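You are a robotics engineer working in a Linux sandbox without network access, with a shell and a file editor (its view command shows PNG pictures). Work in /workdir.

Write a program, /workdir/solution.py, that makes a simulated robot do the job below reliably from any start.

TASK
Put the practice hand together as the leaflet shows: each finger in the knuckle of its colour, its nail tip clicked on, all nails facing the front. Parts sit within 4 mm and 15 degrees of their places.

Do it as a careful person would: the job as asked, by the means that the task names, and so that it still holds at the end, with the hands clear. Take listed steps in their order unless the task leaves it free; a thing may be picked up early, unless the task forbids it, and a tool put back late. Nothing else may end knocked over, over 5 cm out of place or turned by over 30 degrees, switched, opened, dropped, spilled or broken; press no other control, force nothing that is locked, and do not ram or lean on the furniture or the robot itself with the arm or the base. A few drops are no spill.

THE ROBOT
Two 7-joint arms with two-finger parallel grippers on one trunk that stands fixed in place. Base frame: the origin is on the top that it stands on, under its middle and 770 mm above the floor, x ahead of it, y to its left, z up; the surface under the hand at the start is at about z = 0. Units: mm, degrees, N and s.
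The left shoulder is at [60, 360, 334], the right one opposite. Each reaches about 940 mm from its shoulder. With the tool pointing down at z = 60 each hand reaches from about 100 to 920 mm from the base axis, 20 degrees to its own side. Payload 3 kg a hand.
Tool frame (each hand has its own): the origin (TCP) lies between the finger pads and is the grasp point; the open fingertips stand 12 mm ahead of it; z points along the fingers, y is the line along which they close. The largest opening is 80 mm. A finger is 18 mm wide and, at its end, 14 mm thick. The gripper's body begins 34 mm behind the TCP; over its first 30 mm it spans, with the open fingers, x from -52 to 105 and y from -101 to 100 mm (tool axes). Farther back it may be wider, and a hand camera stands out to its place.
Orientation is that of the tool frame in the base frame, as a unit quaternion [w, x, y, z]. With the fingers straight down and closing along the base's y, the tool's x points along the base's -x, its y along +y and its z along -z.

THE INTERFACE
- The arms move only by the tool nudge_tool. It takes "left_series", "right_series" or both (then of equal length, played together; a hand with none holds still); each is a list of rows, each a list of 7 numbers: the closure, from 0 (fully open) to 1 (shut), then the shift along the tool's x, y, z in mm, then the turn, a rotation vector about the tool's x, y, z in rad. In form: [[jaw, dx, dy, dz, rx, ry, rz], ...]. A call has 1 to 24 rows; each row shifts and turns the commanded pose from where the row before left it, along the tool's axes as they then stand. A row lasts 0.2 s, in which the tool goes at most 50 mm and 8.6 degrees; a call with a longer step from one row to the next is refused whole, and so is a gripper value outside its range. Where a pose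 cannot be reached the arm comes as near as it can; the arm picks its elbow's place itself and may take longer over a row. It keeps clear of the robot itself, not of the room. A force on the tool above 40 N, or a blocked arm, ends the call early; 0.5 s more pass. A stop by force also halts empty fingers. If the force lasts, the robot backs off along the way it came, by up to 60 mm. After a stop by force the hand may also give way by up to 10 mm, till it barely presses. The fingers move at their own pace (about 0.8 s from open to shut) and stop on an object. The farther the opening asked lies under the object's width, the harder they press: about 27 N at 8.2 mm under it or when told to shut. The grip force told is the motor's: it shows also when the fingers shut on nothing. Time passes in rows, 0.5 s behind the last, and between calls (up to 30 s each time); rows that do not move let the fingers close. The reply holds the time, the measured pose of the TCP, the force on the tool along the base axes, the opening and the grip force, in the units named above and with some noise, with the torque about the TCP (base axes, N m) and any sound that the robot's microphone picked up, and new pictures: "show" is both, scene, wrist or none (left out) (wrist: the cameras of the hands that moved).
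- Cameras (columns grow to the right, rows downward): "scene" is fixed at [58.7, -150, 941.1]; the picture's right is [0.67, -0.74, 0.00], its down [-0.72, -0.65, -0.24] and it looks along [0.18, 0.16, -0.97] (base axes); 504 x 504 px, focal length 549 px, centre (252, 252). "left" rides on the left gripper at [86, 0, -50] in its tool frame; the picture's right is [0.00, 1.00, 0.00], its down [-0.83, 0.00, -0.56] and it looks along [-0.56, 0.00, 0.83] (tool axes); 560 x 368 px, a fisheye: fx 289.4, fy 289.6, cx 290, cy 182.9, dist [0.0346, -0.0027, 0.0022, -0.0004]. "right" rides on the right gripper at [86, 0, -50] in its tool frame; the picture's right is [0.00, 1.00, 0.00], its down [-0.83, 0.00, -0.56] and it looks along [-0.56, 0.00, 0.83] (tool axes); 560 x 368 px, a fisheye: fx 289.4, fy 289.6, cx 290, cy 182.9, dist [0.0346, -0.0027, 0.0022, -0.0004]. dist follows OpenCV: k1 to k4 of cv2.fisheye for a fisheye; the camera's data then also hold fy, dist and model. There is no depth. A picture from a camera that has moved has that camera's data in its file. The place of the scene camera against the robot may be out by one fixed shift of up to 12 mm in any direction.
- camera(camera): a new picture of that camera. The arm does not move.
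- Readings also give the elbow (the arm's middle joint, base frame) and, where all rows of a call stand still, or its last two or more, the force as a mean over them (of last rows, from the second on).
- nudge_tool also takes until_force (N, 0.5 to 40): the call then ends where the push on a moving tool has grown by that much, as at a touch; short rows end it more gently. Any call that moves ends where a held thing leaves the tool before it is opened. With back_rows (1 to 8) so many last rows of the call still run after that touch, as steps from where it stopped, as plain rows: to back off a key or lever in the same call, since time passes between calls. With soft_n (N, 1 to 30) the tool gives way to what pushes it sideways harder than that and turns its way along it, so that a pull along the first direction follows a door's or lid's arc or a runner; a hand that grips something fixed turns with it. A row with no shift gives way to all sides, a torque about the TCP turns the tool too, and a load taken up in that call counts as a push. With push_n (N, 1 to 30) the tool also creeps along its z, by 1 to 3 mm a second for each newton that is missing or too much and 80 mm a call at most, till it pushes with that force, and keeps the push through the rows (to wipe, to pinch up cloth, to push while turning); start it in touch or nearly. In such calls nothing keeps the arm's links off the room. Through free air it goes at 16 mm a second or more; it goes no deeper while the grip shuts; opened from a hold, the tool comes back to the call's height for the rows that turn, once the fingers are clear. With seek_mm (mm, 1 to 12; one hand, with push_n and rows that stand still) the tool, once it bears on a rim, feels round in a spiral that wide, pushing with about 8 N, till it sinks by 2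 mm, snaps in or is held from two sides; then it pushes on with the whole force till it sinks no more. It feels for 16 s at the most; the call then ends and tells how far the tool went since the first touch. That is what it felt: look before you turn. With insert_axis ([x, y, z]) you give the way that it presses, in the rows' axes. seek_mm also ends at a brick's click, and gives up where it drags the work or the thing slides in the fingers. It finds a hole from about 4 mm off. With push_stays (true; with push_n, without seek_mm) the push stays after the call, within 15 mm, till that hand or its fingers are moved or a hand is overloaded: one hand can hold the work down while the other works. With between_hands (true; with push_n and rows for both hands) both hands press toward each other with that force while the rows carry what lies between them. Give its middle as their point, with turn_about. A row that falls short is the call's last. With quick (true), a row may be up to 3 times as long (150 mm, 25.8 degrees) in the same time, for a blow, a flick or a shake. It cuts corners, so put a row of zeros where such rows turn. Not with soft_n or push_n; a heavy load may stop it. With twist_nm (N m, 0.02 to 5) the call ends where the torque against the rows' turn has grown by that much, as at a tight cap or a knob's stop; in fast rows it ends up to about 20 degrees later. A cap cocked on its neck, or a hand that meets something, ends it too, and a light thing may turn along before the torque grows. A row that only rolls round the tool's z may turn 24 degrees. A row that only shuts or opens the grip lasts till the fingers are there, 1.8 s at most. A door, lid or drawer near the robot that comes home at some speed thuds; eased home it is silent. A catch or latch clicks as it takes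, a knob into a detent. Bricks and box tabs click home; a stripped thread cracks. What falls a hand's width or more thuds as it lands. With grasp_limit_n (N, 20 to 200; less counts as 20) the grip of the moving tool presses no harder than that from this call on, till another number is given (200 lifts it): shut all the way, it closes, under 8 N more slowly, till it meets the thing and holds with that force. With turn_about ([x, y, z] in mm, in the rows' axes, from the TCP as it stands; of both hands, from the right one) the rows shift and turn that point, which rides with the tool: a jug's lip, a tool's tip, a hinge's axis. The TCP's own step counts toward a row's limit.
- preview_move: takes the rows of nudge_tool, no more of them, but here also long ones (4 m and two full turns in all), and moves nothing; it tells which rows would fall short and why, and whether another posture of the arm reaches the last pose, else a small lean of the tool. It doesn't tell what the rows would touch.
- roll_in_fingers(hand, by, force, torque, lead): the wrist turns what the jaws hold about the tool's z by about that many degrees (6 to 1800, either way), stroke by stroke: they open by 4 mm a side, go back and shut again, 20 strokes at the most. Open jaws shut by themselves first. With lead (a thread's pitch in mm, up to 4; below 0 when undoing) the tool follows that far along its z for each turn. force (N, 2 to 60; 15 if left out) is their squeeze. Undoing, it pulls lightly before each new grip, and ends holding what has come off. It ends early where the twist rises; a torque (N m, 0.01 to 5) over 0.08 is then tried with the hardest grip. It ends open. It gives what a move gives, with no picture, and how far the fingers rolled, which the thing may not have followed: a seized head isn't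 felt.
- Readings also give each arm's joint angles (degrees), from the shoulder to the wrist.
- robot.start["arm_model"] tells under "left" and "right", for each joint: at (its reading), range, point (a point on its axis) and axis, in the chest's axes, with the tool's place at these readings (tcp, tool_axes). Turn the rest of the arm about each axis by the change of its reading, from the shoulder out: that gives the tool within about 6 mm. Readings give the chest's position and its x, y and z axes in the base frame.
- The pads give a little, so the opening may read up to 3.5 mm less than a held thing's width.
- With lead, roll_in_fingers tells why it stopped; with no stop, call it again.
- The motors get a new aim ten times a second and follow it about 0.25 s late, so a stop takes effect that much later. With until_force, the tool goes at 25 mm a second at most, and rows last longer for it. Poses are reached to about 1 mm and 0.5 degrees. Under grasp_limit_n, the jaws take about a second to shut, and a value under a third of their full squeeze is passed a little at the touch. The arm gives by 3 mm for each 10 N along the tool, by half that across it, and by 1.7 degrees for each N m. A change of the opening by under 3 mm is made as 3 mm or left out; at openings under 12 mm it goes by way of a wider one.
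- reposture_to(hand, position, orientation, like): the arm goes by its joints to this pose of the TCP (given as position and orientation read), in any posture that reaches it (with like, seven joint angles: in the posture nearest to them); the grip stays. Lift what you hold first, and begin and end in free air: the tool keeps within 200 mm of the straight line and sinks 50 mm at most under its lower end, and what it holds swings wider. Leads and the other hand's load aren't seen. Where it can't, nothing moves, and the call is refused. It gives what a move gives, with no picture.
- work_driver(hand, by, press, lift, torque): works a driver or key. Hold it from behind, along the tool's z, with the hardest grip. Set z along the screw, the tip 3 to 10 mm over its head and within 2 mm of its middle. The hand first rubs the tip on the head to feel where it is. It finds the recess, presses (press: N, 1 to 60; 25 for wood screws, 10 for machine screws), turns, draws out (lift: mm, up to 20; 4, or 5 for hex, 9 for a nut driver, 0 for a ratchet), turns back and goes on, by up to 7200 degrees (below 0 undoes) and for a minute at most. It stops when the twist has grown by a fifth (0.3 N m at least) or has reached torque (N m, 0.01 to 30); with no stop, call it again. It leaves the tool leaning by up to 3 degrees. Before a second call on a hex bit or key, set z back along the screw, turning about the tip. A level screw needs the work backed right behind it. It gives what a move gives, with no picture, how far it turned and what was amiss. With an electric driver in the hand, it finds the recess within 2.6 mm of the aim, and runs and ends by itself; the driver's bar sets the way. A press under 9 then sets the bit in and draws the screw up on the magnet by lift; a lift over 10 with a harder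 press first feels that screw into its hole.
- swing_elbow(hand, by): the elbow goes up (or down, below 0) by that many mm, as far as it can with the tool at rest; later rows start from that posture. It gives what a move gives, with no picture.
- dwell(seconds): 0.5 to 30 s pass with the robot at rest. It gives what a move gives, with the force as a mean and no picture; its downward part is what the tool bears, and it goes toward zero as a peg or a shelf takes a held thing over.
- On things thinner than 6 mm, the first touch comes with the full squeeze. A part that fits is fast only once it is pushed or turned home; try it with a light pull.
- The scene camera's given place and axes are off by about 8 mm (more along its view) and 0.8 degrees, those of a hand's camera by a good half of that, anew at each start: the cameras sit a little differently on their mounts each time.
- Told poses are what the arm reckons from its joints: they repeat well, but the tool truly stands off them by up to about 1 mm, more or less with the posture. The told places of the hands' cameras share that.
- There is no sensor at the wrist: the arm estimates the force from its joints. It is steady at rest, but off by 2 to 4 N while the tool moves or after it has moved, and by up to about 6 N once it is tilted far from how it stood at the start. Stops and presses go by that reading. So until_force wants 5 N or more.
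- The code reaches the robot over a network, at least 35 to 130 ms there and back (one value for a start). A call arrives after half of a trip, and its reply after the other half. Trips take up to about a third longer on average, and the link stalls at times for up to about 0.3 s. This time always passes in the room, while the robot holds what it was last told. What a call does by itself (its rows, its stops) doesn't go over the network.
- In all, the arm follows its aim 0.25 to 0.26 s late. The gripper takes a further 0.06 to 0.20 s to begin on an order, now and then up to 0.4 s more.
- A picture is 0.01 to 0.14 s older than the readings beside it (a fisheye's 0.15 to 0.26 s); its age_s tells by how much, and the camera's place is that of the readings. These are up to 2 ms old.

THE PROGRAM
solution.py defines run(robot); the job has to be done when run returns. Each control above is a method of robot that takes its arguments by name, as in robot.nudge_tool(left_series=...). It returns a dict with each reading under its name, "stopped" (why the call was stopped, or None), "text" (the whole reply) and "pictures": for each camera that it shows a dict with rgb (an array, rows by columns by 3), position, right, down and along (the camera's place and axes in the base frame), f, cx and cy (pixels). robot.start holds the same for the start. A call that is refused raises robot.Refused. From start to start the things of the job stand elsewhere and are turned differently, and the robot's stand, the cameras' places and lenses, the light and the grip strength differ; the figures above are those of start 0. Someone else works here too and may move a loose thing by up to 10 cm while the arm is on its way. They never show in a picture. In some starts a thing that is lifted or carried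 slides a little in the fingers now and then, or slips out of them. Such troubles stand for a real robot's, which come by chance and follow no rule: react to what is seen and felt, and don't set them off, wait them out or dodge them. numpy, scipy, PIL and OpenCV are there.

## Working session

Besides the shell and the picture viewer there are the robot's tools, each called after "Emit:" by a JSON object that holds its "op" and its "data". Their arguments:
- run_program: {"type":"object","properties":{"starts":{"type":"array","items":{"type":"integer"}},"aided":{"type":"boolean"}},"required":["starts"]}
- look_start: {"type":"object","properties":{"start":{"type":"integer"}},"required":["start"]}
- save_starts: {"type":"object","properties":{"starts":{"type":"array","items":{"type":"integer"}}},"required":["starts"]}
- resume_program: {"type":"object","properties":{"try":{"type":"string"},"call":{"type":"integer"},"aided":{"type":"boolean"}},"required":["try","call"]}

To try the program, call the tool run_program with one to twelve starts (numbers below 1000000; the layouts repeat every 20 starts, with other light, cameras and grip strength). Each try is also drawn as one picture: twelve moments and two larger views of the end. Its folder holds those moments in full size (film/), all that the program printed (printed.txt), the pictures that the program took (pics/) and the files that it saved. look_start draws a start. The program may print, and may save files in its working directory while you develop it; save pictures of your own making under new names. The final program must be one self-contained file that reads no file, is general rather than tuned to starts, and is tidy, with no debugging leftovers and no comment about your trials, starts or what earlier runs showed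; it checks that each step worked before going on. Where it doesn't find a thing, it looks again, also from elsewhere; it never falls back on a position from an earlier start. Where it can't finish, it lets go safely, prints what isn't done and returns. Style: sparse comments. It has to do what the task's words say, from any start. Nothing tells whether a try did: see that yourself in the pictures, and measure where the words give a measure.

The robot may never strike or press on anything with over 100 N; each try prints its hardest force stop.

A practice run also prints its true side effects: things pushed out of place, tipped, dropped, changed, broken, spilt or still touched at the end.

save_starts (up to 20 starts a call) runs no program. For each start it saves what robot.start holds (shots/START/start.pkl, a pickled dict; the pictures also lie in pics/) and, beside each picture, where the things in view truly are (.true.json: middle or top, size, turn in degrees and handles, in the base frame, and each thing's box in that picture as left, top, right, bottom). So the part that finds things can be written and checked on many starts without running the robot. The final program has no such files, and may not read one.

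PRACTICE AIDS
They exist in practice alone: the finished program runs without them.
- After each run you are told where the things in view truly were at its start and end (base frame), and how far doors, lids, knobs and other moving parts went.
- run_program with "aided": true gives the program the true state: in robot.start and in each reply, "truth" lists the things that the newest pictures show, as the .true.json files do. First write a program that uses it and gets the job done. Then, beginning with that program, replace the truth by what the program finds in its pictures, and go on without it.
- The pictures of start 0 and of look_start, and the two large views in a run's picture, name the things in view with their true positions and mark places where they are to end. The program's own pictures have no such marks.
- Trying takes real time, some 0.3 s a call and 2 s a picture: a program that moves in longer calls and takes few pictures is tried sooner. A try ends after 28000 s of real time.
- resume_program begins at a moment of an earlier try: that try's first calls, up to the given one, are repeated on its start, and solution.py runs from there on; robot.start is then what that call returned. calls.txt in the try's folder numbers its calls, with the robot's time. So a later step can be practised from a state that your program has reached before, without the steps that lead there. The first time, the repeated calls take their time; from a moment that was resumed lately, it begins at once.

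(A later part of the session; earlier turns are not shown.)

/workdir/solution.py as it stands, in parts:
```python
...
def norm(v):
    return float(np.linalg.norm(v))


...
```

Emit:
{"op": "run_program", "data": {"starts": [148,149,150,151,152,153,154,155,156,157,158,159]}}

```text
start 148: the program ran to its end; ended at 1114 s after 690 calls; force stops 0; side effects: none; picture: runs/051_start148/film.png
truly, at the start (base frame, mm): practice hand middle [271.0, -33.0, 66.0], turned -93.0 degrees; practice thumb middle [212.0, 362.0, 10.0], turned 180.0 degrees; practice index finger middle [341.0, 171.0, 40.0], turned -105.0 degrees; practice middle finger middle [269.0, 249.0, 45.0], turned -77.0 degrees; practice ring finger middle [336.0, 226.0, 42.0], turned -60.0 degrees; practice little finger middle [274.0, 193.0, 34.0], turned -95.0 degrees; red nail tip middle [228.0, -207.0, 21.0], turned -153.0 degrees; yellow nail tip middle [301.0, -235.0, 31.0], turned -86.0 degrees; green nail tip middle [234.0, -257.0, 31.0], turned -74.0 degrees; blue nail tip middle [301.0, -196.0, 20.0], turned 20.0 degrees; purple nail tip middle [282.0, -280.0, 20.0], turned -28.0 degrees; practice hand leaflet middle [621.0, -55.0, 133.0], turned -89.0 degrees; nail tip board middle [272.0, -232.0, 9.0], turned -96.0 degrees; finger block middle [307.0, 224.0, 10.0], turned -85.0 degrees; hair roller middle [350.0, -754.0, 133.0], turned -180.0 degrees
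truly, at the end (base frame, mm): practice hand middle [271.0, -34.0, 66.0], turned -92.0 degrees; practice thumb middle [274.0, 37.0, 98.0], turned -93.0 degrees; practice index finger middle [273.0, 5.0, 147.0], turned -92.0 degrees; practice middle finger middle [272.0, -23.0, 156.0], turned -92.0 degrees; practice ring finger middle [271.0, -50.0, 150.0], turned -93.0 degrees; practice little finger middle [269.0, -75.0, 133.0], turned -94.0 degrees; red nail tip middle [274.0, 56.0, 125.0], turned -90.0 degrees; yellow nail tip middle [273.0, 11.0, 191.0], turned -91.0 degrees; green nail tip middle [271.0, -23.0, 206.0], turned -90.0 degrees; blue nail tip middle [270.0, -54.0, 197.0], turned -91.0 degrees; purple nail tip middle [269.0, -85.0, 171.0], turned -90.0 degrees
the thumb finger is not as it was
the practice hand is complete

start 149: the program ran to its end; ended at 732 s after 472 calls; force stops 0; side effects: none; picture: runs/051_start149/film.png
truly, at the start (base frame, mm): practice hand middle [298.0, -32.0, 66.0], turned -77.0 degrees; practice thumb middle [300.0, 321.0, 24.0], turned -90.0 degrees; practice index finger middle [344.0, 165.0, 40.0], turned -114.0 degrees; practice middle finger middle [284.0, 252.0, 45.0], turned -86.0 degrees; practice ring finger middle [347.0, 219.0, 42.0], turned -69.0 degrees; practice little finger middle [280.0, 196.0, 34.0], turned -104.0 degrees; red nail tip middle [235.0, -195.0, 21.0], turned 98.0 degrees; yellow nail tip middle [313.0, -248.0, 31.0], turned -86.0 degrees; green nail tip middle [246.0, -269.0, 31.0], turned -74.0 degrees; blue nail tip middle [319.0, -193.0, 31.0], turned -104.0 degrees; purple nail tip middle [308.0, -302.0, 31.0], turned -82.0 degrees; practice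 hand leaflet middle [644.0, -112.0, 133.0], turned -103.0 degrees; nail tip board middle [284.0, -245.0, 9.0], turned -96.0 degrees; hair roller middle [350.0, -754.0, 133.0], turned -180.0 degrees; hair roller middle [300.0, -754.0, 133.0], turned -180.0 degrees; finger block middle [317.0, 221.0, 10.0], turned -94.0 degrees
truly, at the end (base frame, mm): practice hand middle [298.0, -32.0, 66.0], turned -77.0 degrees; practice thumb middle [282.0, 36.0, 98.0], turned -79.0 degrees; practice index finger middle [289.0, 5.0, 147.0], turned -78.0 degrees; practice middle finger middle [296.0, -21.0, 156.0], turned -76.0 degrees; practice ring finger middle [301.0, -48.0, 150.0], turned -77.0 degrees; practice little finger middle [307.0, -73.0, 133.0], turned -79.0 degrees; red nail tip middle [277.0, 55.0, 125.0], turned -74.0 degrees; yellow nail tip middle [288.0, 11.0, 192.0], turned -75.0 degrees; green nail tip middle [295.0, -22.0, 206.0], turned -74.0 degrees; blue nail tip middle [302.0, -52.0, 197.0], turned -78.0 degrees; purple nail tip middle [308.0, -82.0, 170.0], turned -77.0 degrees
the practice hand is complete

start 150: the program ran to its end; ended at 735 s after 482 calls; force stops 0; side effects: none; picture: runs/051_start150/film.png
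truly, at the start (base frame, mm): practice hand middle [321.0, 0.0, 66.0], turned -36.0 degrees; practice thumb middle [370.0, 234.0, 24.0], turned -131.0 degrees; practice index finger middle [281.0, 186.0, 40.0], turned -120.0 degrees; practice middle finger middle [232.0, 279.0, 45.0], turned -92.0 degrees; practice ring finger middle [291.0, 240.0, 42.0], turned -75.0 degrees; practice little finger middle [222.0, 224.0, 34.0], turned -110.0 degrees; red nail tip middle [245.0, -201.0, 31.0], turned -112.0 degrees; yellow nail tip middle [307.0, -236.0, 31.0], turned -87.0 degrees; green nail tip middle [239.0, -257.0, 31.0], turned -75.0 degrees; blue nail tip middle [293.0, -182.0, 20.0], turned -31.0 degrees; purple nail tip middle [300.0, -291.0, 31.0], turned -83.0 degrees; practice hand leaflet middle [637.0, -162.0, 133.0], turned -79.0 degrees; finger block middle [261.0, 245.0, 10.0], turned -100.0 degrees
truly, at the end (base frame, mm): practice hand middle [322.0, 0.0, 66.0], turned -36.0 degrees; practice thumb middle [265.0, 41.0, 98.0], turned -36.0 degrees; practice index finger middle [290.0, 22.0, 147.0], turned -38.0 degrees; practice middle finger middle [313.0, 6.0, 156.0], turned -38.0 degrees; practice ring finger middle [334.0, -10.0, 150.0], turned -35.0 degrees; practice little finger middle [355.0, -25.0, 133.0], turned -37.0 degrees; red nail tip middle [248.0, 52.0, 125.0], turned -34.0 degrees; yellow nail tip middle [286.0, 25.0, 191.0], turned -35.0 degrees; green nail tip middle [312.0, 6.0, 206.0], turned -36.0 degrees; blue nail tip middle [338.0, -12.0, 197.0], turned -38.0 degrees; purple nail tip middle [363.0, -31.0, 170.0], turned -35.0 degrees
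the practice hand is complete

start 151: the program ran to its end; ended at 715 s after 460 calls; force stops 0; side effects: none; picture: runs/051_start151/film.png
truly, at the start (base frame, mm): practice hand middle [282.0, 3.0, 66.0], turned -135.0 degrees; practice thumb middle [367.0, 146.0, 24.0], turned -51.0 degrees; practice index finger middle [299.0, 186.0, 40.0], turned -109.0 degrees; practice middle finger middle [232.0, 267.0, 45.0], turned -81.0 degrees; practice ring finger middle [297.0, 241.0, 42.0], turned -64.0 degrees; practice little finger middle [233.0, 211.0, 34.0], turned -99.0 degrees; red nail tip middle [232.0, -188.0, 21.0], turned -17.0 degrees; yellow nail tip middle [310.0, -214.0, 31.0], turned -85.0 degrees; green nail tip middle [243.0, -237.0, 31.0], turned -73.0 degrees; blue nail tip middle [315.0, -160.0, 31.0], turned -103.0 degrees; purple nail tip middle [306.0, -269.0, 31.0], turned -81.0 degrees; practice hand leaflet middle [576.0, -169.0, 133.0], turned -101.0 degrees; finger block middle [267.0, 240.0, 10.0], turned -89.0 degrees
truly, at the end (base frame, mm): practice hand middle [282.0, 3.0, 66.0], turned -135.0 degrees; practice thumb middle [331.0, 53.0, 98.0], turned -135.0 degrees; practice index finger middle [309.0, 31.0, 147.0], turned -134.0 degrees; practice middle finger middle [290.0, 11.0, 156.0], turned -135.0 degrees; practice ring finger middle [270.0, -9.0, 150.0], turned -134.0 degrees; practice little finger middle [252.0, -27.0, 133.0], turned -135.0 degrees; red nail tip middle [345.0, 67.0, 125.0], turned -133.0 degrees; yellow nail tip middle [313.0, 35.0, 192.0], turned -132.0 degrees; green nail tip middle [289.0, 11.0, 206.0], turned -134.0 degrees; blue nail tip middle [267.0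, -11.0, 197.0], turned -136.0 degrees; purple nail tip middle [243.0, -35.0, 170.0], turned -135.0 degrees
the practice hand is complete

start 152: the program ran to its end; ended at 1069 s after 652 calls; force stops 0; side effects: none; picture: runs/051_start152/film.png
truly, at the start (base frame, mm): practice hand middle [244.0, 12.0, 66.0], turned -161.0 degrees; practice thumb middle [313.0, 376.0, 10.0], turned -5.0 degrees; practice index finger middle [325.0, 171.0, 40.0], turned -110.0 degrees; practice middle finger middle [260.0, 254.0, 45.0], turned -82.0 degrees; practice ring finger middle [325.0, 226.0, 42.0], turned -65.0 degrees; practice little finger middle [260.0, 198.0, 34.0], turned -100.0 degrees; red nail tip middle [249.0, -212.0, 31.0], turned -107.0 degrees; yellow nail tip middle [313.0, -242.0, 31.0], turned -82.0 degrees; green nail tip middle [236.0, -252.0, 21.0], turned 6.0 degrees; blue nail tip middle [315.0, -187.0, 31.0], turned -100.0 degrees; purple nail tip middle [312.0, -297.0, 31.0], turned -78.0 degrees; practice hand leaflet middle [570.0, -171.0, 133.0], turned -82.0 degrees; nail tip board middle [284.0, -241.0, 9.0], turned -92.0 degrees
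truly, at the end (base frame, mm): practice hand middle [244.0, 12.0, 66.0], turned -161.0 degrees; practice thumb middle [311.0, 35.0, 98.0], turned -161.0 degrees; practice index finger middle [281.0, 25.0, 147.0], turned -161.0 degrees; practice middle finger middle [255.0, 16.0, 156.0], turned -162.0 degrees; practice ring finger middle [229.0, 7.0, 150.0], turned -160.0 degrees; practice little finger middle [203.0, -1.0, 133.0], turned -161.0 degrees; red nail tip middle [329.0, 42.0, 125.0], turned -159.0 degrees; yellow nail tip middle [286.0, 27.0, 192.0], turned -159.0 degrees; green nail tip middle [255.0, 16.0, 206.0], turned -158.0 degrees; blue nail tip middle [225.0, 6.0, 197.0], turned -158.0 degrees; purple nail tip middle [192.0, -4.0, 170.0], turned -162.0 degrees
the index finger slipped out
the practice hand is complete

start 153: the program ran to its end; ended at 696 s after 460 calls; force stops 0; side effects: none; picture: runs/051_start153/film.png
truly, at the start (base frame, mm): practice hand middle [285.0, -8.0, 66.0], turned -132.0 degrees; practice thumb middle [369.0, 236.0, 24.0], turned 37.0 degrees; practice index finger middle [279.0, 187.0, 40.0], turned -122.0 degrees; practice middle finger middle [232.0, 281.0, 45.0], turned -94.0 degrees; practice ring finger middle [290.0, 241.0, 42.0], turned -77.0 degrees; practice little finger middle [220.0, 226.0, 34.0], turned -112.0 degrees; red nail tip middle [244.0, -206.0, 31.0], turned -99.0 degrees; yellow nail tip middle [311.0, -228.0, 31.0], turned -74.0 degrees; green nail tip middle [249.0, -262.0, 31.0], turned -62.0 degrees; blue nail tip middle [306.0, -173.0, 31.0], turned -92.0 degrees; purple nail tip middle [317.0, -282.0, 31.0], turned -70.0 degrees; practice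 hand leaflet middle [603.0, -128.0, 133.0], turned -98.0 degrees; nail tip board middle [282.0, -230.0, 9.0], turned -84.0 degrees
truly, at the end (base frame, mm): practice hand middle [285.0, -8.0, 66.0], turned -132.0 degrees; practice thumb middle [332.0, 45.0, 98.0], turned -132.0 degrees; practice index finger middle [310.0, 22.0, 147.0], turned -132.0 degrees; practice middle finger middle [292.0, 1.0, 156.0], turned -133.0 degrees; practice ring finger middle [274.0, -20.0, 150.0], turned -131.0 degrees; practice little finger middle [257.0, -40.0, 133.0], turned -130.0 degrees; red nail tip middle [345.0, 60.0, 125.0], turned -129.0 degrees; yellow nail tip middle [314.0, 26.0, 191.0], turned -130.0 degrees; green nail tip middle [292.0, 1.0, 206.0], turned -133.0 degrees; blue nail tip middle [271.0, -23.0, 197.0], turned -131.0 degrees; purple nail tip middle [249.0, -48.0, 170.0], turned -132.0 degrees
the practice hand is complete

start 154: the program ran to its end; ended at 769 s after 490 calls; force stops 0; side effects: none; picture: runs/051_start154/film.png
truly, at the start (base frame, mm): practice hand middle [271.0, -7.0, 66.0], turned -37.0 degrees; practice thumb middle [354.0, 296.0, 29.0], turned -73.0 degrees; practice index finger middle [362.0, 186.0, 40.0], turned -105.0 degrees; practice middle finger middle [291.0, 264.0, 45.0], turned -77.0 degrees; practice ring finger middle [358.0, 241.0, 42.0], turned -60.0 degrees; practice little finger middle [295.0, 208.0, 34.0], turned -95.0 degrees; red nail tip middle [221.0, -181.0, 21.0], turned -49.0 degrees; yellow nail tip middle [305.0, -216.0, 31.0], turned -85.0 degrees; green nail tip middle [238.0, -238.0, 31.0], turned -73.0 degrees; blue nail tip middle [310.0, -161.0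, 31.0], turned -103.0 degrees; purple nail tip middle [283.0, -263.0, 20.0], turned -49.0 degrees; practice hand leaflet middle [639.0, -92.0, 133.0], turned -79.0 degrees; nail tip board middle [276.0, -213.0, 9.0], turned -95.0 degrees
truly, at the end (base frame, mm): practice hand middle [271.0, -7.0, 66.0], turned -37.0 degrees; practice thumb middle [215.0, 36.0, 98.0], turned -37.0 degrees; practice index finger middle [240.0, 16.0, 147.0], turned -36.0 degrees; practice middle finger middle [262.0, 0.0, 156.0], turned -36.0 degrees; practice ring finger middle [284.0, -16.0, 150.0], turned -36.0 degrees; practice little finger middle [304.0, -32.0, 133.0], turned -37.0 degrees; red nail tip middle [199.0, 47.0, 125.0], turned -34.0 degrees; yellow nail tip middle [235.0, 19.0, 192.0], turned -33.0 degrees; green nail tip middle [262.0, -1.0, 206.0], turned -36.0 degrees; blue nail tip middle [287.0, -19.0, 197.0], turned -36.0 degrees; purple nail tip middle [312.0, -38.0, 170.0], turned -40.0 degrees
the practice hand is complete

start 155: the program ran to its end; ended at 882 s after 567 calls; force stops 0; side effects: none; picture: runs/051_start155/film.png
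truly, at the start (base frame, mm): practice hand middle [266.0, -24.0, 66.0], turned -101.0 degrees; practice thumb middle [319.0, 289.0, 29.0], turned -84.0 degrees; practice index finger middle [309.0, 179.0, 40.0], turned -116.0 degrees; practice middle finger middle [252.0, 268.0, 45.0], turned -88.0 degrees; practice ring finger middle [314.0, 234.0, 42.0], turned -71.0 degrees; practice little finger middle [246.0, 213.0, 34.0], turned -106.0 degrees; red nail tip middle [241.0, -198.0, 21.0], turned -123.0 degrees; yellow nail tip middle [314.0, -240.0, 31.0], turned -73.0 degrees; green nail tip middle [253.0, -276.0, 31.0], turned -61.0 degrees; blue nail tip middle [288.0, -122.0, 8.0], turned 90.0 degrees; purple nail tip middle [338.0, -302.0, 20.0], turned 41.0 degrees; practice hand leaflet middle [620.0, -84.0, 133.0], turned -103.0 degrees; nail tip board middle [285.0, -244.0, 9.0], turned -83.0 degrees; finger block middle [284.0, 237.0, 10.0], turned -96.0 degrees
truly, at the end (base frame, mm): practice hand middle [351.0, -4.0, 66.0], turned -101.0 degrees; practice thumb middle [365.0, 65.0, 98.0], turned -102.0 degrees; practice index finger middle [359.0, 34.0, 147.0], turned -100.0 degrees; practice middle finger middle [353.0, 7.0, 156.0], turned -103.0 degrees; practice ring finger middle [348.0, -19.0, 150.0], turned -101.0 degrees; practice little finger middle [343.0, -44.0, 133.0], turned -103.0 degrees; red nail tip middle [368.0, 85.0, 125.0], turned -104.0 degrees; yellow nail tip middle [360.0, 39.0, 192.0], turned -100.0 degrees; green nail tip middle [353.0, 7.0, 206.0], turned -102.0 degrees; blue nail tip middle [347.0, -23.0, 197.0], turned -104.0 degrees; purple nail tip middle [341.0, -53.0, 170.0], turned -105.0 degrees
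the place of the middle finger is not where it was
the practice hand is complete

start 156: the program ran to its end; ended at 939 s after 579 calls; force stops 0; side effects: none; picture: runs/051_start156/film.png
truly, at the start (base frame, mm): practice hand middle [300.0, -34.0, 66.0], turned -78.0 degrees; practice thumb middle [331.0, 261.0, 29.0], turned -90.0 degrees; practice index finger middle [308.0, 153.0, 40.0], turned -122.0 degrees; practice middle finger middle [262.0, 248.0, 45.0], turned -94.0 degrees; practice ring finger middle [320.0, 207.0, 42.0], turned -77.0 degrees; practice little finger middle [250.0, 193.0, 34.0], turned -112.0 degrees; red nail tip middle [238.0, -201.0, 31.0], turned -103.0 degrees; yellow nail tip middle [302.0, -240.0, 20.0], turned 98.0 degrees; green nail tip middle [241.0, -285.0, 21.0], turned -98.0 degrees; blue nail tip middle [302.0, -172.0, 31.0], turned -96.0 degrees; purple nail tip middle [306.0, -282.0, 31.0], turned -74.0 degrees; practice hand leaflet middle [579.0, -136.0, 133.0], turned -72.0 degrees; nail tip board middle [274.0, -228.0, 9.0], turned -88.0 degrees; hair roller middle [350.0, -754.0, 133.0], turned -180.0 degrees; hair roller middle [300.0, -754.0, 133.0], turned -180.0 degrees
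truly, at the end (base frame, mm): practice hand middle [301.0, -49.0, 66.0], turned -77.0 degrees; practice thumb middle [285.0, 20.0, 98.0], turned -77.0 degrees; practice index finger middle [292.0, -11.0, 147.0], turned -77.0 degrees; practice middle finger middle [299.0, -38.0, 156.0], turned -77.0 degrees; practice ring finger middle [305.0, -64.0, 150.0], turned -77.0 degrees; practice little finger middle [310.0, -89.0, 133.0], turned -77.0 degrees; red nail tip middle [280.0, 39.0, 125.0], turned -76.0 degrees; yellow nail tip middle [290.0, -6.0, 192.0], turned -75.0 degrees; green nail tip middle [298.0, -38.0, 206.0], turned -75.0 degrees; blue nail tip middle [305.0, -68.0, 197.0], turned -78.0 degrees; purple nail tip middle [312.0, -99.0, 170.0], turned -76.0 degrees
the place of the thumb finger is not where it was
the practice hand is complete

start 157: the program ran to its end; ended at 980 s after 613 calls; force stops 0; side effects: none; picture: runs/051_start157/film.png
truly, at the start (base frame, mm): practice hand middle [277.0, 11.0, 66.0], turned -77.0 degrees; practice thumb middle [172.0, 297.0, 10.0], turned -98.0 degrees; practice index finger middle [327.0, 167.0, 40.0], turned -109.0 degrees; practice middle finger middle [260.0, 249.0, 45.0], turned -81.0 degrees; practice ring finger middle [325.0, 222.0, 42.0], turned -64.0 degrees; practice little finger middle [261.0, 193.0, 34.0], turned -99.0 degrees; red nail tip middle [223.0, -211.0, 21.0], turned 160.0 degrees; yellow nail tip middle [294.0, -235.0, 20.0], turned 110.0 degrees; green nail tip middle [239.0, -273.0, 31.0], turned -72.0 degrees; blue nail tip middle [310.0, -195.0, 31.0], turned -102.0 degrees; purple nail tip middle [302.0, -305.0, 31.0], turned -80.0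 degrees; practice hand leaflet middle [650.0, -88.0, 133.0], turned -82.0 degrees; nail tip board middle [276.0, -248.0, 9.0], turned -94.0 degrees
truly, at the end (base frame, mm): practice hand middle [277.0, 10.0, 66.0], turned -77.0 degrees; practice thumb middle [261.0, 79.0, 98.0], turned -77.0 degrees; practice index finger middle [268.0, 48.0, 147.0], turned -76.0 degrees; practice middle finger middle [274.0, 21.0, 156.0], turned -76.0 degrees; practice ring finger middle [281.0, -5.0, 150.0], turned -77.0 degrees; practice little finger middle [286.0, -31.0, 133.0], turned -77.0 degrees; red nail tip middle [255.0, 98.0, 125.0], turned -77.0 degrees; yellow nail tip middle [267.0, 53.0, 192.0], turned -77.0 degrees; green nail tip middle [274.0, 21.0, 206.0], turned -75.0 degrees; blue nail tip middle [281.0, -9.0, 197.0], turned -77.0 degrees; purple nail tip middle [288.0, -40.0, 170.0], turned -77.0 degrees
the right arm was stopped: out of reach
the practice hand is complete

start 158: the program ran to its end; ended at 687 s after 461 calls; force stops 0; side effects: none; picture: runs/051_start158/film.png
truly, at the start (base frame, mm): practice hand middle [264.0, -2.0, 66.0], turned -79.0 degrees; practice thumb middle [358.0, 278.0, 29.0], turned -75.0 degrees; practice index finger middle [362.0, 168.0, 40.0], turned -107.0 degrees; practice middle finger middle [294.0, 248.0, 45.0], turned -79.0 degrees; practice ring finger middle [360.0, 223.0, 42.0], turned -62.0 degrees; practice little finger middle [296.0, 192.0, 34.0], turned -97.0 degrees; red nail tip middle [230.0, -197.0, 31.0], turned -110.0 degrees; yellow nail tip middle [292.0, -231.0, 31.0], turned -85.0 degrees; green nail tip middle [226.0, -237.0, 21.0], turned -101.0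 degrees; blue nail tip middle [297.0, -176.0, 31.0], turned -103.0 degrees; purple nail tip middle [287.0, -286.0, 31.0], turned -81.0 degrees; practice hand leaflet middle [592.0, -79.0, 133.0], turned -96.0 degrees
truly, at the end (base frame, mm): practice hand middle [264.0, -2.0, 66.0], turned -79.0 degrees; practice thumb middle [250.0, 67.0, 98.0], turned -79.0 degrees; practice index finger middle [257.0, 36.0, 147.0], turned -80.0 degrees; practice middle finger middle [262.0, 9.0, 156.0], turned -78.0 degrees; practice ring finger middle [267.0, -17.0, 150.0], turned -79.0 degrees; practice little finger middle [272.0, -43.0, 133.0], turned -80.0 degrees; red nail tip middle [246.0, 87.0, 125.0], turned -78.0 degrees; yellow nail tip middle [255.0, 41.0, 192.0], turned -79.0 degrees; green nail tip middle [261.0, 9.0, 206.0], turned -81.0 degrees; blue nail tip middle [267.0, -22.0, 197.0], turned -78.0 degrees; purple nail tip middle [273.0, -52.0, 170.0], turned -79.0 degrees
the practice hand is complete

start 159: the program ran to its end; ended at 931 s after 594 calls; force stops 0; side effects: none; picture: runs/051_start159/film.png
truly, at the start (base frame, mm): practice hand middle [307.0, -30.0, 66.0], turned -108.0 degrees; practice thumb middle [200.0, 182.0, 10.0], turned 87.0 degrees; practice index finger middle [327.0, 180.0, 40.0], turned -112.0 degrees; practice middle finger middle [265.0, 265.0, 45.0], turned -84.0 degrees; practice ring finger middle [329.0, 235.0, 42.0], turned -67.0 degrees; practice little finger middle [263.0, 209.0, 34.0], turned -102.0 degrees; red nail tip middle [253.0, -200.0, 31.0], turned -106.0 degrees; yellow nail tip middle [318.0, -229.0, 31.0], turned -81.0 degrees; green nail tip middle [252.0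, -256.0, 31.0], turned -69.0 degrees; blue nail tip middle [329.0, -186.0, 20.0], turned -49.0 degrees; purple nail tip middle [331.0, -268.0, 20.0], turned -78.0 degrees; practice hand leaflet middle [607.0, -130.0, 133.0], turned -100.0 degrees
truly, at the end (base frame, mm): practice hand middle [307.0, -30.0, 66.0], turned -108.0 degrees; practice thumb middle [328.0, 37.0, 98.0], turned -108.0 degrees; practice index finger middle [319.0, 7.0, 147.0], turned -108.0 degrees; practice middle finger middle [310.0, -20.0, 156.0], turned -108.0 degrees; practice ring finger middle [302.0, -45.0, 150.0], turned -110.0 degrees; practice little finger middle [294.0, -70.0, 133.0], turned -108.0 degrees; red nail tip middle [334.0, 56.0, 125.0], turned -108.0 degrees; yellow nail tip middle [320.0, 12.0, 192.0], turned -108.0 degrees; green nail tip middle [310.0, -20.0, 206.0], turned -109.0 degrees; blue nail tip middle [300.0, -49.0, 197.0], turned -110.0 degrees; purple nail tip middle [291.0, -79.0, 171.0], turned -105.0 degrees
the thumb finger is not as it was
the practice hand is complete
```

```bash
cd /workdir; cat dev/t109.py | head -40; ls runs/051_start156; python3 - <<'EOF'
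import re
for s in (155,156):
    L=[l.split() for l in open(f'/workdir/runs/051_start{s}/calls.txt') if l[0].isdigit()]
    t=[float(l[1]) for l in L]
    print(s,[(L[i][0],round(t[i]),round(t[i]-t[i-1],1),L[i][3]) for i in range(1,len(L)) if t[i]-t[i-1]>9 and L[i][3]=='nudge_tool'])
EOF
```

```text
import glob,re,sys,numpy as np
allmet=[]
for d in sorted(sum([glob.glob('/workdir/runs/%s*'%n) for n in sys.argv[1:]],[])):
    try: L=open(d+'/log.txt').read().split('\n')
    except: continue
    name=None; seq=[]; mets=[]
    for l in L:
        m=re.match(r'c(\d+) t(\d+) r\d+ +(\S+) ?(.*)',l)
        if not m: continue
        t=int(m[2]); tag=m[3].split('#')[0]; rest=m[4]
        if tag=='load':
            name=re.match(r'(\w+ (finger|nail tip))',rest)[1]; mets=[]
        if tag=='base': mets.append(float(re.search(r' (\d\.\d\d) ',rest)[1]))
        if tag=='socket': mets.append(float(rest.split()[0]))
        if tag=='down':
            if not seq and mets: allmet.append((np.mean(mets),d[-6:],name))
            seq.append('%s%s'%(rest.split()[0],'' if t-last<9 else '(seek %ds)'%(t-last)))
        if tag in('seated','trouble','set'):
            if len(seq)>1 and ('finger' in name or len(seq)>2): print(d[-12:],name,tag,' '.join(seq[:14]))
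            seq=[]
        last=t
allmet.sort(); print(len(allmet),[('%.2f'%a,b,c) for a,b,c in allmet[:12]])
calls.txt
film
film.png
pics
printed.txt
solution.py
155 [('71', 140, 19.9, 'nudge_tool'), ('320', 534, 9.4, 'nudge_tool'), ('445', 711, 9.4, 'nudge_tool'), ('505', 801, 9.6, 'nudge_tool')]
156 [('70', 137, 18.5, 'nudge_tool'), ('241', 401, 17.8, 'nudge_tool'), ('446', 716, 9.1, 'nudge_tool'), ('505', 810, 9.3, 'nudge_tool'), ('516', 837, 9.7, 'nudge_tool'), ('536', 881, 9.7, 'nudge_tool')]
```

View /workdir/runs/051_start155/film.png

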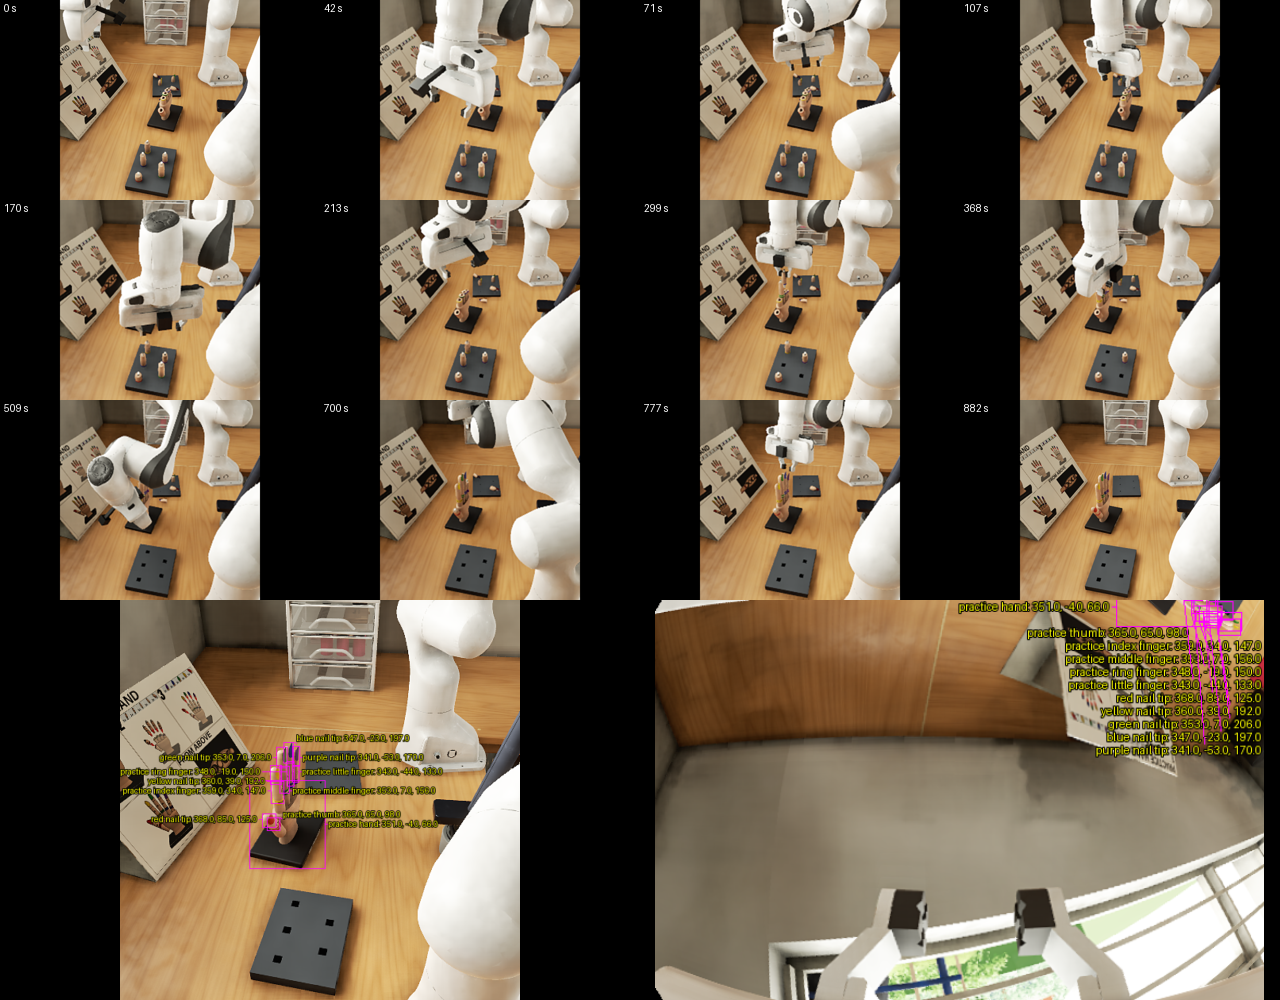

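```bash
cd /workdir; sed -n 226,250p runs/051_start156/calls.txt | tr '\n' ';'; echo; ls runs/051_start156/pics | grep -v json | awk -F_ '$1>=225 && $1<=255' | tr '\n' ' '; python3 dev/t109.py 033 034 038 04 050 | cut -c1-200 | tail -50
```

```text
226 364.0 s camera;227 366.2 s nudge_tool;228 367.0 s nudge_tool;229 367.1 s camera;230 373.1 s nudge_tool;231 373.9 s nudge_tool;232 374.0 s camera;233 375.9 s nudge_tool;234 376.7 s nudge_tool;235 376.8 s camera;236 378.4 s nudge_tool;237 379.2 s nudge_tool;238 380.0 s nudge_tool;239 381.7 s nudge_tool;240 383.6 s nudge_tool;241 401.4 s nudge_tool;242 402.2 s nudge_tool;243 402.2 s camera;244 403.8 s nudge_tool;245 404.6 s nudge_tool;246 404.7 s camera;247 407.6 s nudge_tool;248 408.4 s nudge_tool;249 408.5 s camera;250 410.0 s nudge_tool;
226_right.png 230_right.png 233_right.png 242_right.png 249_right.png 252_right.png /033_start45 middle finger seated 11.75(seek 19s) 11.83 -0.26
/033_start48 index nail tip seated 6.83 4.94 -1.63
/034_start59 thumb finger seated 5.45 0.22
/038_start63 thumb nail tip trouble 6.92 7.67 6.79 7.71 7.71 7.87 7.57 7.41 6.47 7.63
/038_start63 thumb nail tip set 7.72 8.00 7.23 7.85 7.88 8.61 8.13 8.95 7.68 8.28
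/038_start65 index finger seated 3.21 0.45
/038_start75 little nail tip seated 6.99 7.09 -0.36
/042_start83 little finger seated 12.70 0.42
043_start106 little finger seated 12.56 0.14
043_start107 index finger seated 16.70 2.92
043_start108 thumb finger seated 14.34 5.68 3.57 6.55 6.28 6.19 6.38 6.46 5.89 5.70 5.12 4.98 5.20 5.18
043_start108 little nail tip seated 9.47 10.16 7.98 0.72
043_start110 ring finger seated 8.06 6.77 2.56
043_start111 middle finger seated 12.34 0.34
043_start111 index finger seated 13.29 0.84
043_start111 thumb finger seated 11.82 -0.39
043_start111 middle nail tip seated 6.10 7.43 -0.93
044_start108 thumb finger set 15.56 9.45
045_start113 middle finger seated 12.01 0.01
045_start113 index finger seated 12.73 0.26
045_start113 thumb finger seated 12.18 -0.40
045_start114 thumb finger seated 12.62 -0.16
045_start115 index finger seated 12.37 0.30
045_start118 index finger seated 11.88 -0.00
045_start119 thumb finger seated 12.69 0.33
045_start120 thumb finger seated 12.21 -0.14
045_start121 thumb finger seated 12.14 -0.07
046_start125 little finger seated 15.79 15.19 15.53 1.04
046_start130 middle finger seated 12.73 -0.06 0.04
046_start130 thumb finger seated 12.29 0.12
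046_start132 thumb finger seated 11.88 -0.08
046_start135 index finger seated 12.95 0.14
047_start124 thumb finger seated 12.41 0.26
049_start124 thumb finger seated 12.78 -0.89
050_start136 little finger seated 13.03 0.30
050_start137 thumb finger seated 11.51 -1.04
050_start138 ring finger seated 12.37 -0.04
050_start138 index finger seated 12.30 0.04
050_start138 thumb finger seated 12.67 -0.02
050_start139 little finger seated 11.96 0.12
050_start140 thumb finger seated 11.60 -0.66
050_start141 index finger seated 12.09 0.04
050_start142 middle finger seated 12.87 0.18
050_start143 index finger seated 12.81 -0.34
050_start144 middle finger seated 13.38 13.18 0.37
050_start145 middle finger seated 12.28 -0.10 -0.20
834 [('0.47', 'art125', 'little finger'), ('0.55', 'tart67', 'thumb nail tip'), ('0.55', 'tart57', 'thumb finger'), ('0.56', 'art135', 'thumb nail tip'), ('0.56', 'art128', 'thumb nail tip'), ('0.56',
```

```bash
cd /workdir; python3 - <<'EOF'
import cv2, numpy as np
ims=[]
for n in (230,233,242,249):
    im=cv2.imread(f'runs/051_start156/pics/{n}_right.png')[::-1,::-1]
    ims.append(cv2.resize(im[60:240,180:360],None,fx=3.5,fy=3.5,interpolation=cv2.INTER_CUBIC))
cv2.imwrite('v/a.png',np.vstack([np.hstack(ims[:2]),np.hstack(ims[2:])]))
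EOF
ls runs/051_start156/pics | grep -v json | awk -F_ '$1>=200 && $1<=280' | tr '\n' ' '
```

```text
204_left.png 211_right.png 215_right.png 223_right.png 226_right.png 230_right.png 233_right.png 242_right.png 249_right.png 252_right.png 261_right.png 264_right.png 267_right.png 270_right.png 280_right.png 
```

View /workdir/v/a.png

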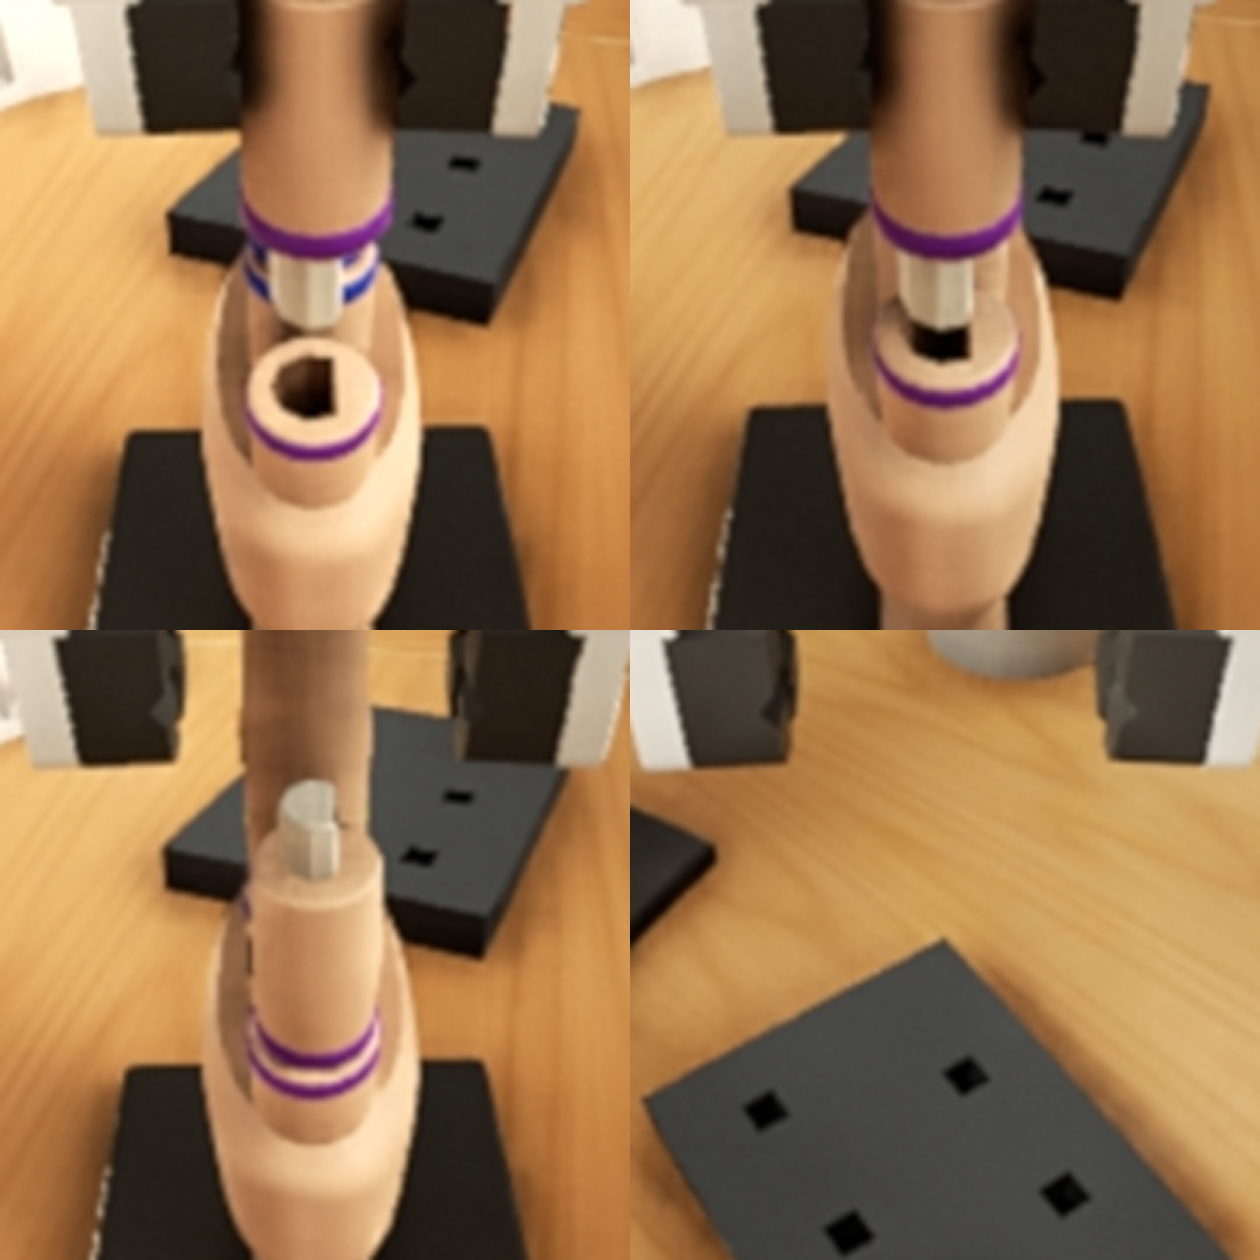

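```bash
cd /workdir; ls runs/051_start156/pics | grep -v json | awk -F_ '$1>=270 && $1<=300' | tr '\n' ' '; python3 - <<'EOF'
import cv2, numpy as np, glob
fs=sorted(f for f in glob.glob('runs/051_start156/pics/*right.png') if 266<=int(f.split('/')[-1].split('_')[0])<=290)[:4]
print(fs)
ims=[]
for f in fs:
    im=cv2.imread(f)[::-1,::-1]
    ims.append(cv2.resize(im[70:200,205:335],None,fx=4,fy=4,interpolation=cv2.INTER_CUBIC))
while len(ims)<4: ims.append(ims[0]*0)
cv2.imwrite('v/a.png',np.vstack([np.hstack(ims[:2]),np.hstack(ims[2:])]))
EOF
```

```text
270_right.png 280_right.png 283_right.png 286_right.png 296_left.png 299_left.png ['runs/051_start156/pics/267_right.png', 'runs/051_start156/pics/270_right.png', 'runs/051_start156/pics/280_right.png', 'runs/051_start156/pics/283_right.png']
```

View /workdir/v/a.png

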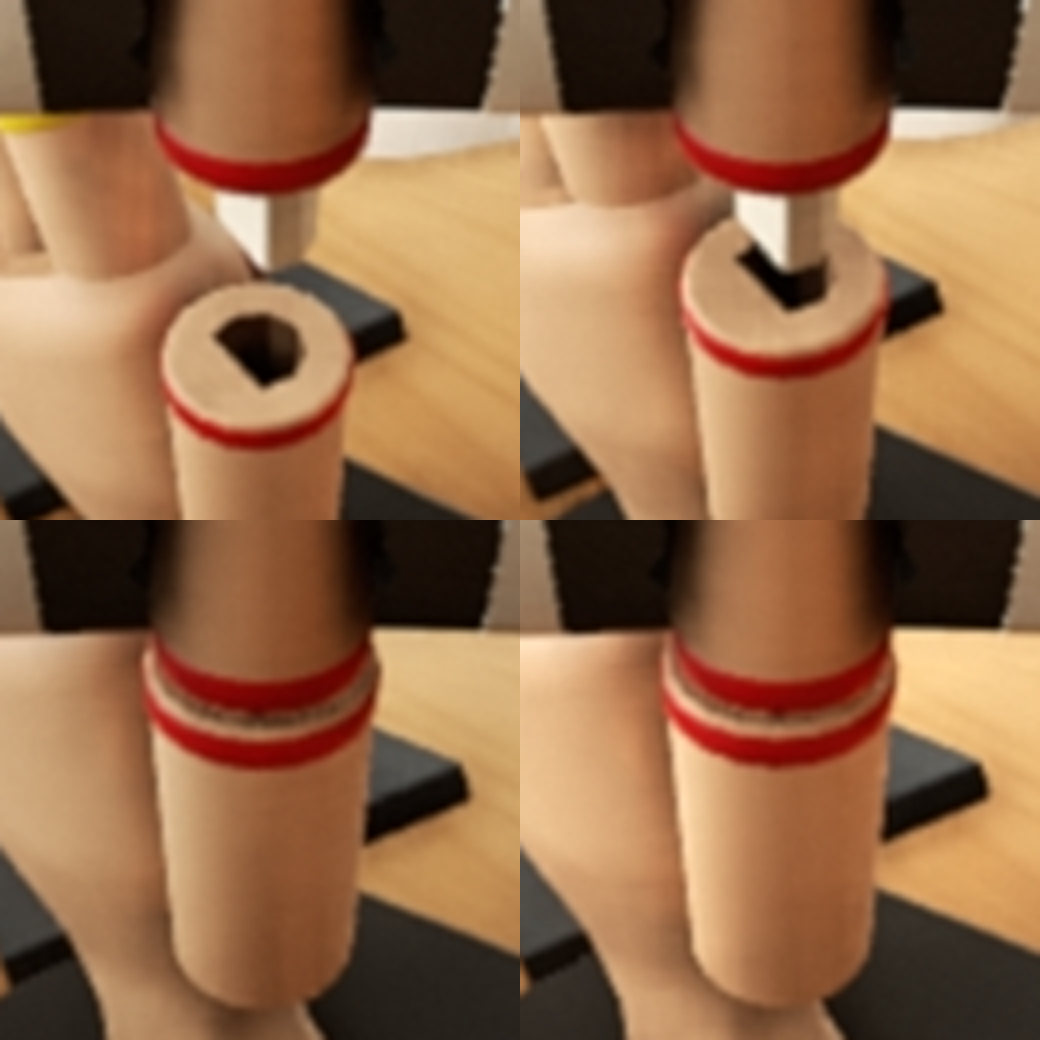

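```bash
cd /workdir; cat > dev/seek_exp.py <<'EOF'
import numpy as np
from scipy.spatial.transform import Rotation
MIX = 0.0
N = 9
def run(robot):
    s = robot.start
    w, x, y, z = s['right_orientation']; R = Rotation.from_quat([x, y, z, w]).as_matrix()
    up = np.array([-0.113, 0.533, 0.839])
    a = (1 - MIX) * up + MIX * np.array([0, 0, 1.0]); a /= np.linalg.norm(a)
    p0 = np.array(s['right_position'])
    print(s['right_force'], (R.T @ up).round(2))
    r = robot.nudge_tool(right_series=[[1, 0, 0, 0, 0, 0, 0]] * 2, push_n=N, seek_mm=2.5, insert_axis=(-R.T @ a).tolist())
    d = np.array(r['right_position']) - p0
    print(r['clock'] - s['clock'], r['stopped'], d.round(1), 'along', round(d @ up, 1), 'across', (d - up * (d @ up)).round(1), r['right_force'])
    print([l for l in r['text'].split('\n') if 'touch' in l or 'felt' in l])
EOF
cp dev/seek_exp.py solution.py
```

```text
(no output)
```

Emit:
{"op": "resume_program", "data": {"try": "051_start156", "call": 240}}

```text
start 156: the program ran to its end; ended at 397 s after 1 calls; force stops 0; side effects: wj thumb is still touched; picture: runs/052_start156/film.png
truly, at the start (base frame, mm): practice hand middle [300.0, -34.0, 66.0], turned -78.0 degrees; practice thumb middle [331.0, 261.0, 29.0], turned -90.0 degrees; practice index finger middle [308.0, 153.0, 40.0], turned -122.0 degrees; practice middle finger middle [262.0, 248.0, 45.0], turned -94.0 degrees; practice ring finger middle [320.0, 207.0, 42.0], turned -77.0 degrees; practice little finger middle [250.0, 193.0, 34.0], turned -112.0 degrees; red nail tip middle [238.0, -201.0, 31.0], turned -103.0 degrees; yellow nail tip middle [302.0, -240.0, 20.0], turned 98.0 degrees; green nail tip middle [241.0, -285.0, 21.0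], turned -98.0 degrees; blue nail tip middle [302.0, -172.0, 31.0], turned -96.0 degrees; purple nail tip middle [306.0, -282.0, 31.0], turned -74.0 degrees; practice hand leaflet middle [579.0, -136.0, 133.0], turned -72.0 degrees; nail tip board middle [274.0, -228.0, 9.0], turned -88.0 degrees; hair roller middle [350.0, -754.0, 133.0], turned -180.0 degrees; hair roller middle [300.0, -754.0, 133.0], turned -180.0 degrees
truly, at the end (base frame, mm): practice hand middle [300.0, -44.0, 66.0], turned -77.0 degrees; practice thumb middle [285.0, 23.0, 98.0], turned -78.0 degrees; practice index finger middle [292.0, -6.0, 147.0], turned -77.0 degrees; practice middle finger middle [298.0, -33.0, 156.0], turned -77.0 degrees; practice ring finger middle [304.0, -60.0, 150.0], turned -76.0 degrees; practice little finger middle [310.0, -85.0, 133.0], turned -77.0 degrees; red nail tip middle [238.0, -201.0, 31.0], turned -103.0 degrees; yellow nail tip middle [302.0, -240.0, 20.0], turned 98.0 degrees; green nail tip middle [241.0, -285.0, 21.0], turned -98.0 degrees; blue nail tip middle [302.0, -172.0, 31.0], turned -96.0 degrees; purple nail tip middle [306.0, -282.0, 31.0], turned -74.0 degrees; finger block middle [290.0, 212.0, 10.0], turned -102.0 degrees; nail tip board middle [274.0, -228.0, 9.0], turned -88.0 degrees; practice hand leaflet middle [579.0, -136.0, 133.0], turned -72.0 degrees
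[-0.8, -0.4, 0.0] [ 0.    0.01 -1.  ]
13.5 stopped in row 2 (right hand): it sank and bears again, or is held from two sides; the commanded pose is now the measured one [ -0.2 -17.9 -10.1] along -18.0 across [-2.2 -8.3  5. ] [0.1, 2.0, 1.1]
['the right tool went since the first touch: [-1.7, -11.6, 0.1]']
```

```bash
cd /workdir; sed 's/^MIX = 0.0/MIX = 0.7/' dev/seek_exp.py > solution.py
```

```text
(no output)
```

Emit:
{"op": "resume_program", "data": {"try": "051_start156", "call": 240}}

```text
start 156: the program ran to its end; ended at 401 s after 1 calls; force stops 0; side effects: wj thumb is still touched; picture: runs/053_start156/film.png
truly, at the start (base frame, mm): practice hand middle [300.0, -34.0, 66.0], turned -78.0 degrees; practice thumb middle [331.0, 261.0, 29.0], turned -90.0 degrees; practice index finger middle [308.0, 153.0, 40.0], turned -122.0 degrees; practice middle finger middle [262.0, 248.0, 45.0], turned -94.0 degrees; practice ring finger middle [320.0, 207.0, 42.0], turned -77.0 degrees; practice little finger middle [250.0, 193.0, 34.0], turned -112.0 degrees; red nail tip middle [238.0, -201.0, 31.0], turned -103.0 degrees; yellow nail tip middle [302.0, -240.0, 20.0], turned 98.0 degrees; green nail tip middle [241.0, -285.0, 21.0], turned -98.0 degrees; blue nail tip middle [302.0, -172.0, 31.0], turned -96.0 degrees; purple nail tip middle [306.0, -282.0, 31.0], turned -74.0 degrees; practice hand leaflet middle [579.0, -136.0, 133.0], turned -72.0 degrees; nail tip board middle [274.0, -228.0, 9.0], turned -88.0 degrees; hair roller middle [350.0, -754.0, 133.0], turned -180.0 degrees; hair roller middle [300.0, -754.0, 133.0], turned -180.0 degrees
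truly, at the end (base frame, mm): practice hand middle [299.0, -34.0, 66.0], turned -78.0 degrees; practice thumb middle [284.0, 35.0, 98.0], turned -76.0 degrees; practice index finger middle [291.0, 4.0, 147.0], turned -78.0 degrees; practice middle finger middle [297.0, -23.0, 156.0], turned -77.0 degrees; practice ring finger middle [302.0, -50.0, 150.0], turned -78.0 degrees; practice little finger middle [308.0, -74.0, 133.0], turned -78.0 degrees; red nail tip middle [238.0, -201.0, 31.0], turned -103.0 degrees; yellow nail tip middle [302.0, -240.0, 20.0], turned 98.0 degrees; green nail tip middle [241.0, -285.0, 21.0], turned -98.0 degrees; blue nail tip middle [302.0, -172.0, 31.0], turned -96.0 degrees; purple nail tip middle [306.0, -282.0, 31.0], turned -74.0 degrees; finger block middle [290.0, 212.0, 10.0], turned -102.0 degrees; nail tip board middle [274.0, -228.0, 9.0], turned -88.0 degrees; practice hand leaflet middle [579.0, -136.0, 133.0], turned -72.0 degrees
[-0.8, -0.4, 0.0] [ 0.    0.01 -1.  ]
17.799999999999955 None [ -0.7  -5.4 -10.3] along -11.4 across [-2.   0.7 -0.7] [-3.2, 0.8, 5.8]
['the right tool went since the first touch: [-1.6, -3.9, -4.8]']
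```

```bash
cd /workdir; cat > solution.py <<'EOF'
import numpy as np
from scipy.spatial.transform import Rotation
def run(robot):
    S = {'r': robot.start}
    def rot():
        w, x, y, z = S['r']['right_orientation']; return Rotation.from_quat([x, y, z, w]).as_matrix()
    def pos(): return np.array(S['r']['right_position'])
    def move(d, step, **o):
        n = int(np.ceil(np.linalg.norm(d) / step)); v = rot().T @ d / n
        S['r'] = robot.nudge_tool(right_series=[[1, *map(float, v), 0, 0, 0]] * n + [[1, 0, 0, 0, 0, 0, 0]], **o)
    up = np.array([-0.113, 0.533, 0.839]); e1 = np.cross(up, [0, 0, 1.]); e1 /= np.linalg.norm(e1); e2 = np.cross(up, e1)
    p0 = pos()
    move(-16 * up, 1.2, until_force=12)
    print('plain second push', round((pos() - p0) @ up, 1))
    for mix in (0.7, 0.45):
        for ox, oy in ((1.6, 0), (-1.6, 0), (0, 1.6), (0, -1.6), (0, 0)):
            home = pos()
            move(20 * up, 3)
            move(home + 17 * up + ox * e1 + oy * e2 - pos(), 2)
            move(-10 * up, 1.2, until_force=12)
            d0 = pos() - home; t0 = S['r']['clock']; f0 = S['r']['right_force']
            if d0 @ up > 10.5 or (ox, oy) == (0, 0):
                a = (1 - mix) * up + mix * np.array([0, 0, 1.0]); a /= np.linalg.norm(a)
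                S['r'] = robot.nudge_tool(right_series=[[1, 0, 0, 0, 0, 0, 0]] * 2, push_n=9, seek_mm=2.5, insert_axis=(-rot().T @ a).tolist())
            d = pos() - home
            print(mix, (ox, oy), 'before', (d0 @ np.c_[e1, e2, up]).round(1), f0, 'after', (d @ np.c_[e1, e2, up]).round(1), 'dz %.1f' % d[2], 't %.0f' % (S['r']['clock'] - t0), bool(S['r']['stopped']))
            move(-(d[2] / up[2] + 3) * up, 1.2, until_force=10)
            d = pos() - home
            if d[2] > 2:
                move(5 * up, 2); move(home + 17 * up - pos(), 2); move(-20 * up, 1.2, until_force=12)
            print('      end', (pos() - home).round(1))
EOF
```

```text
(no output)
```

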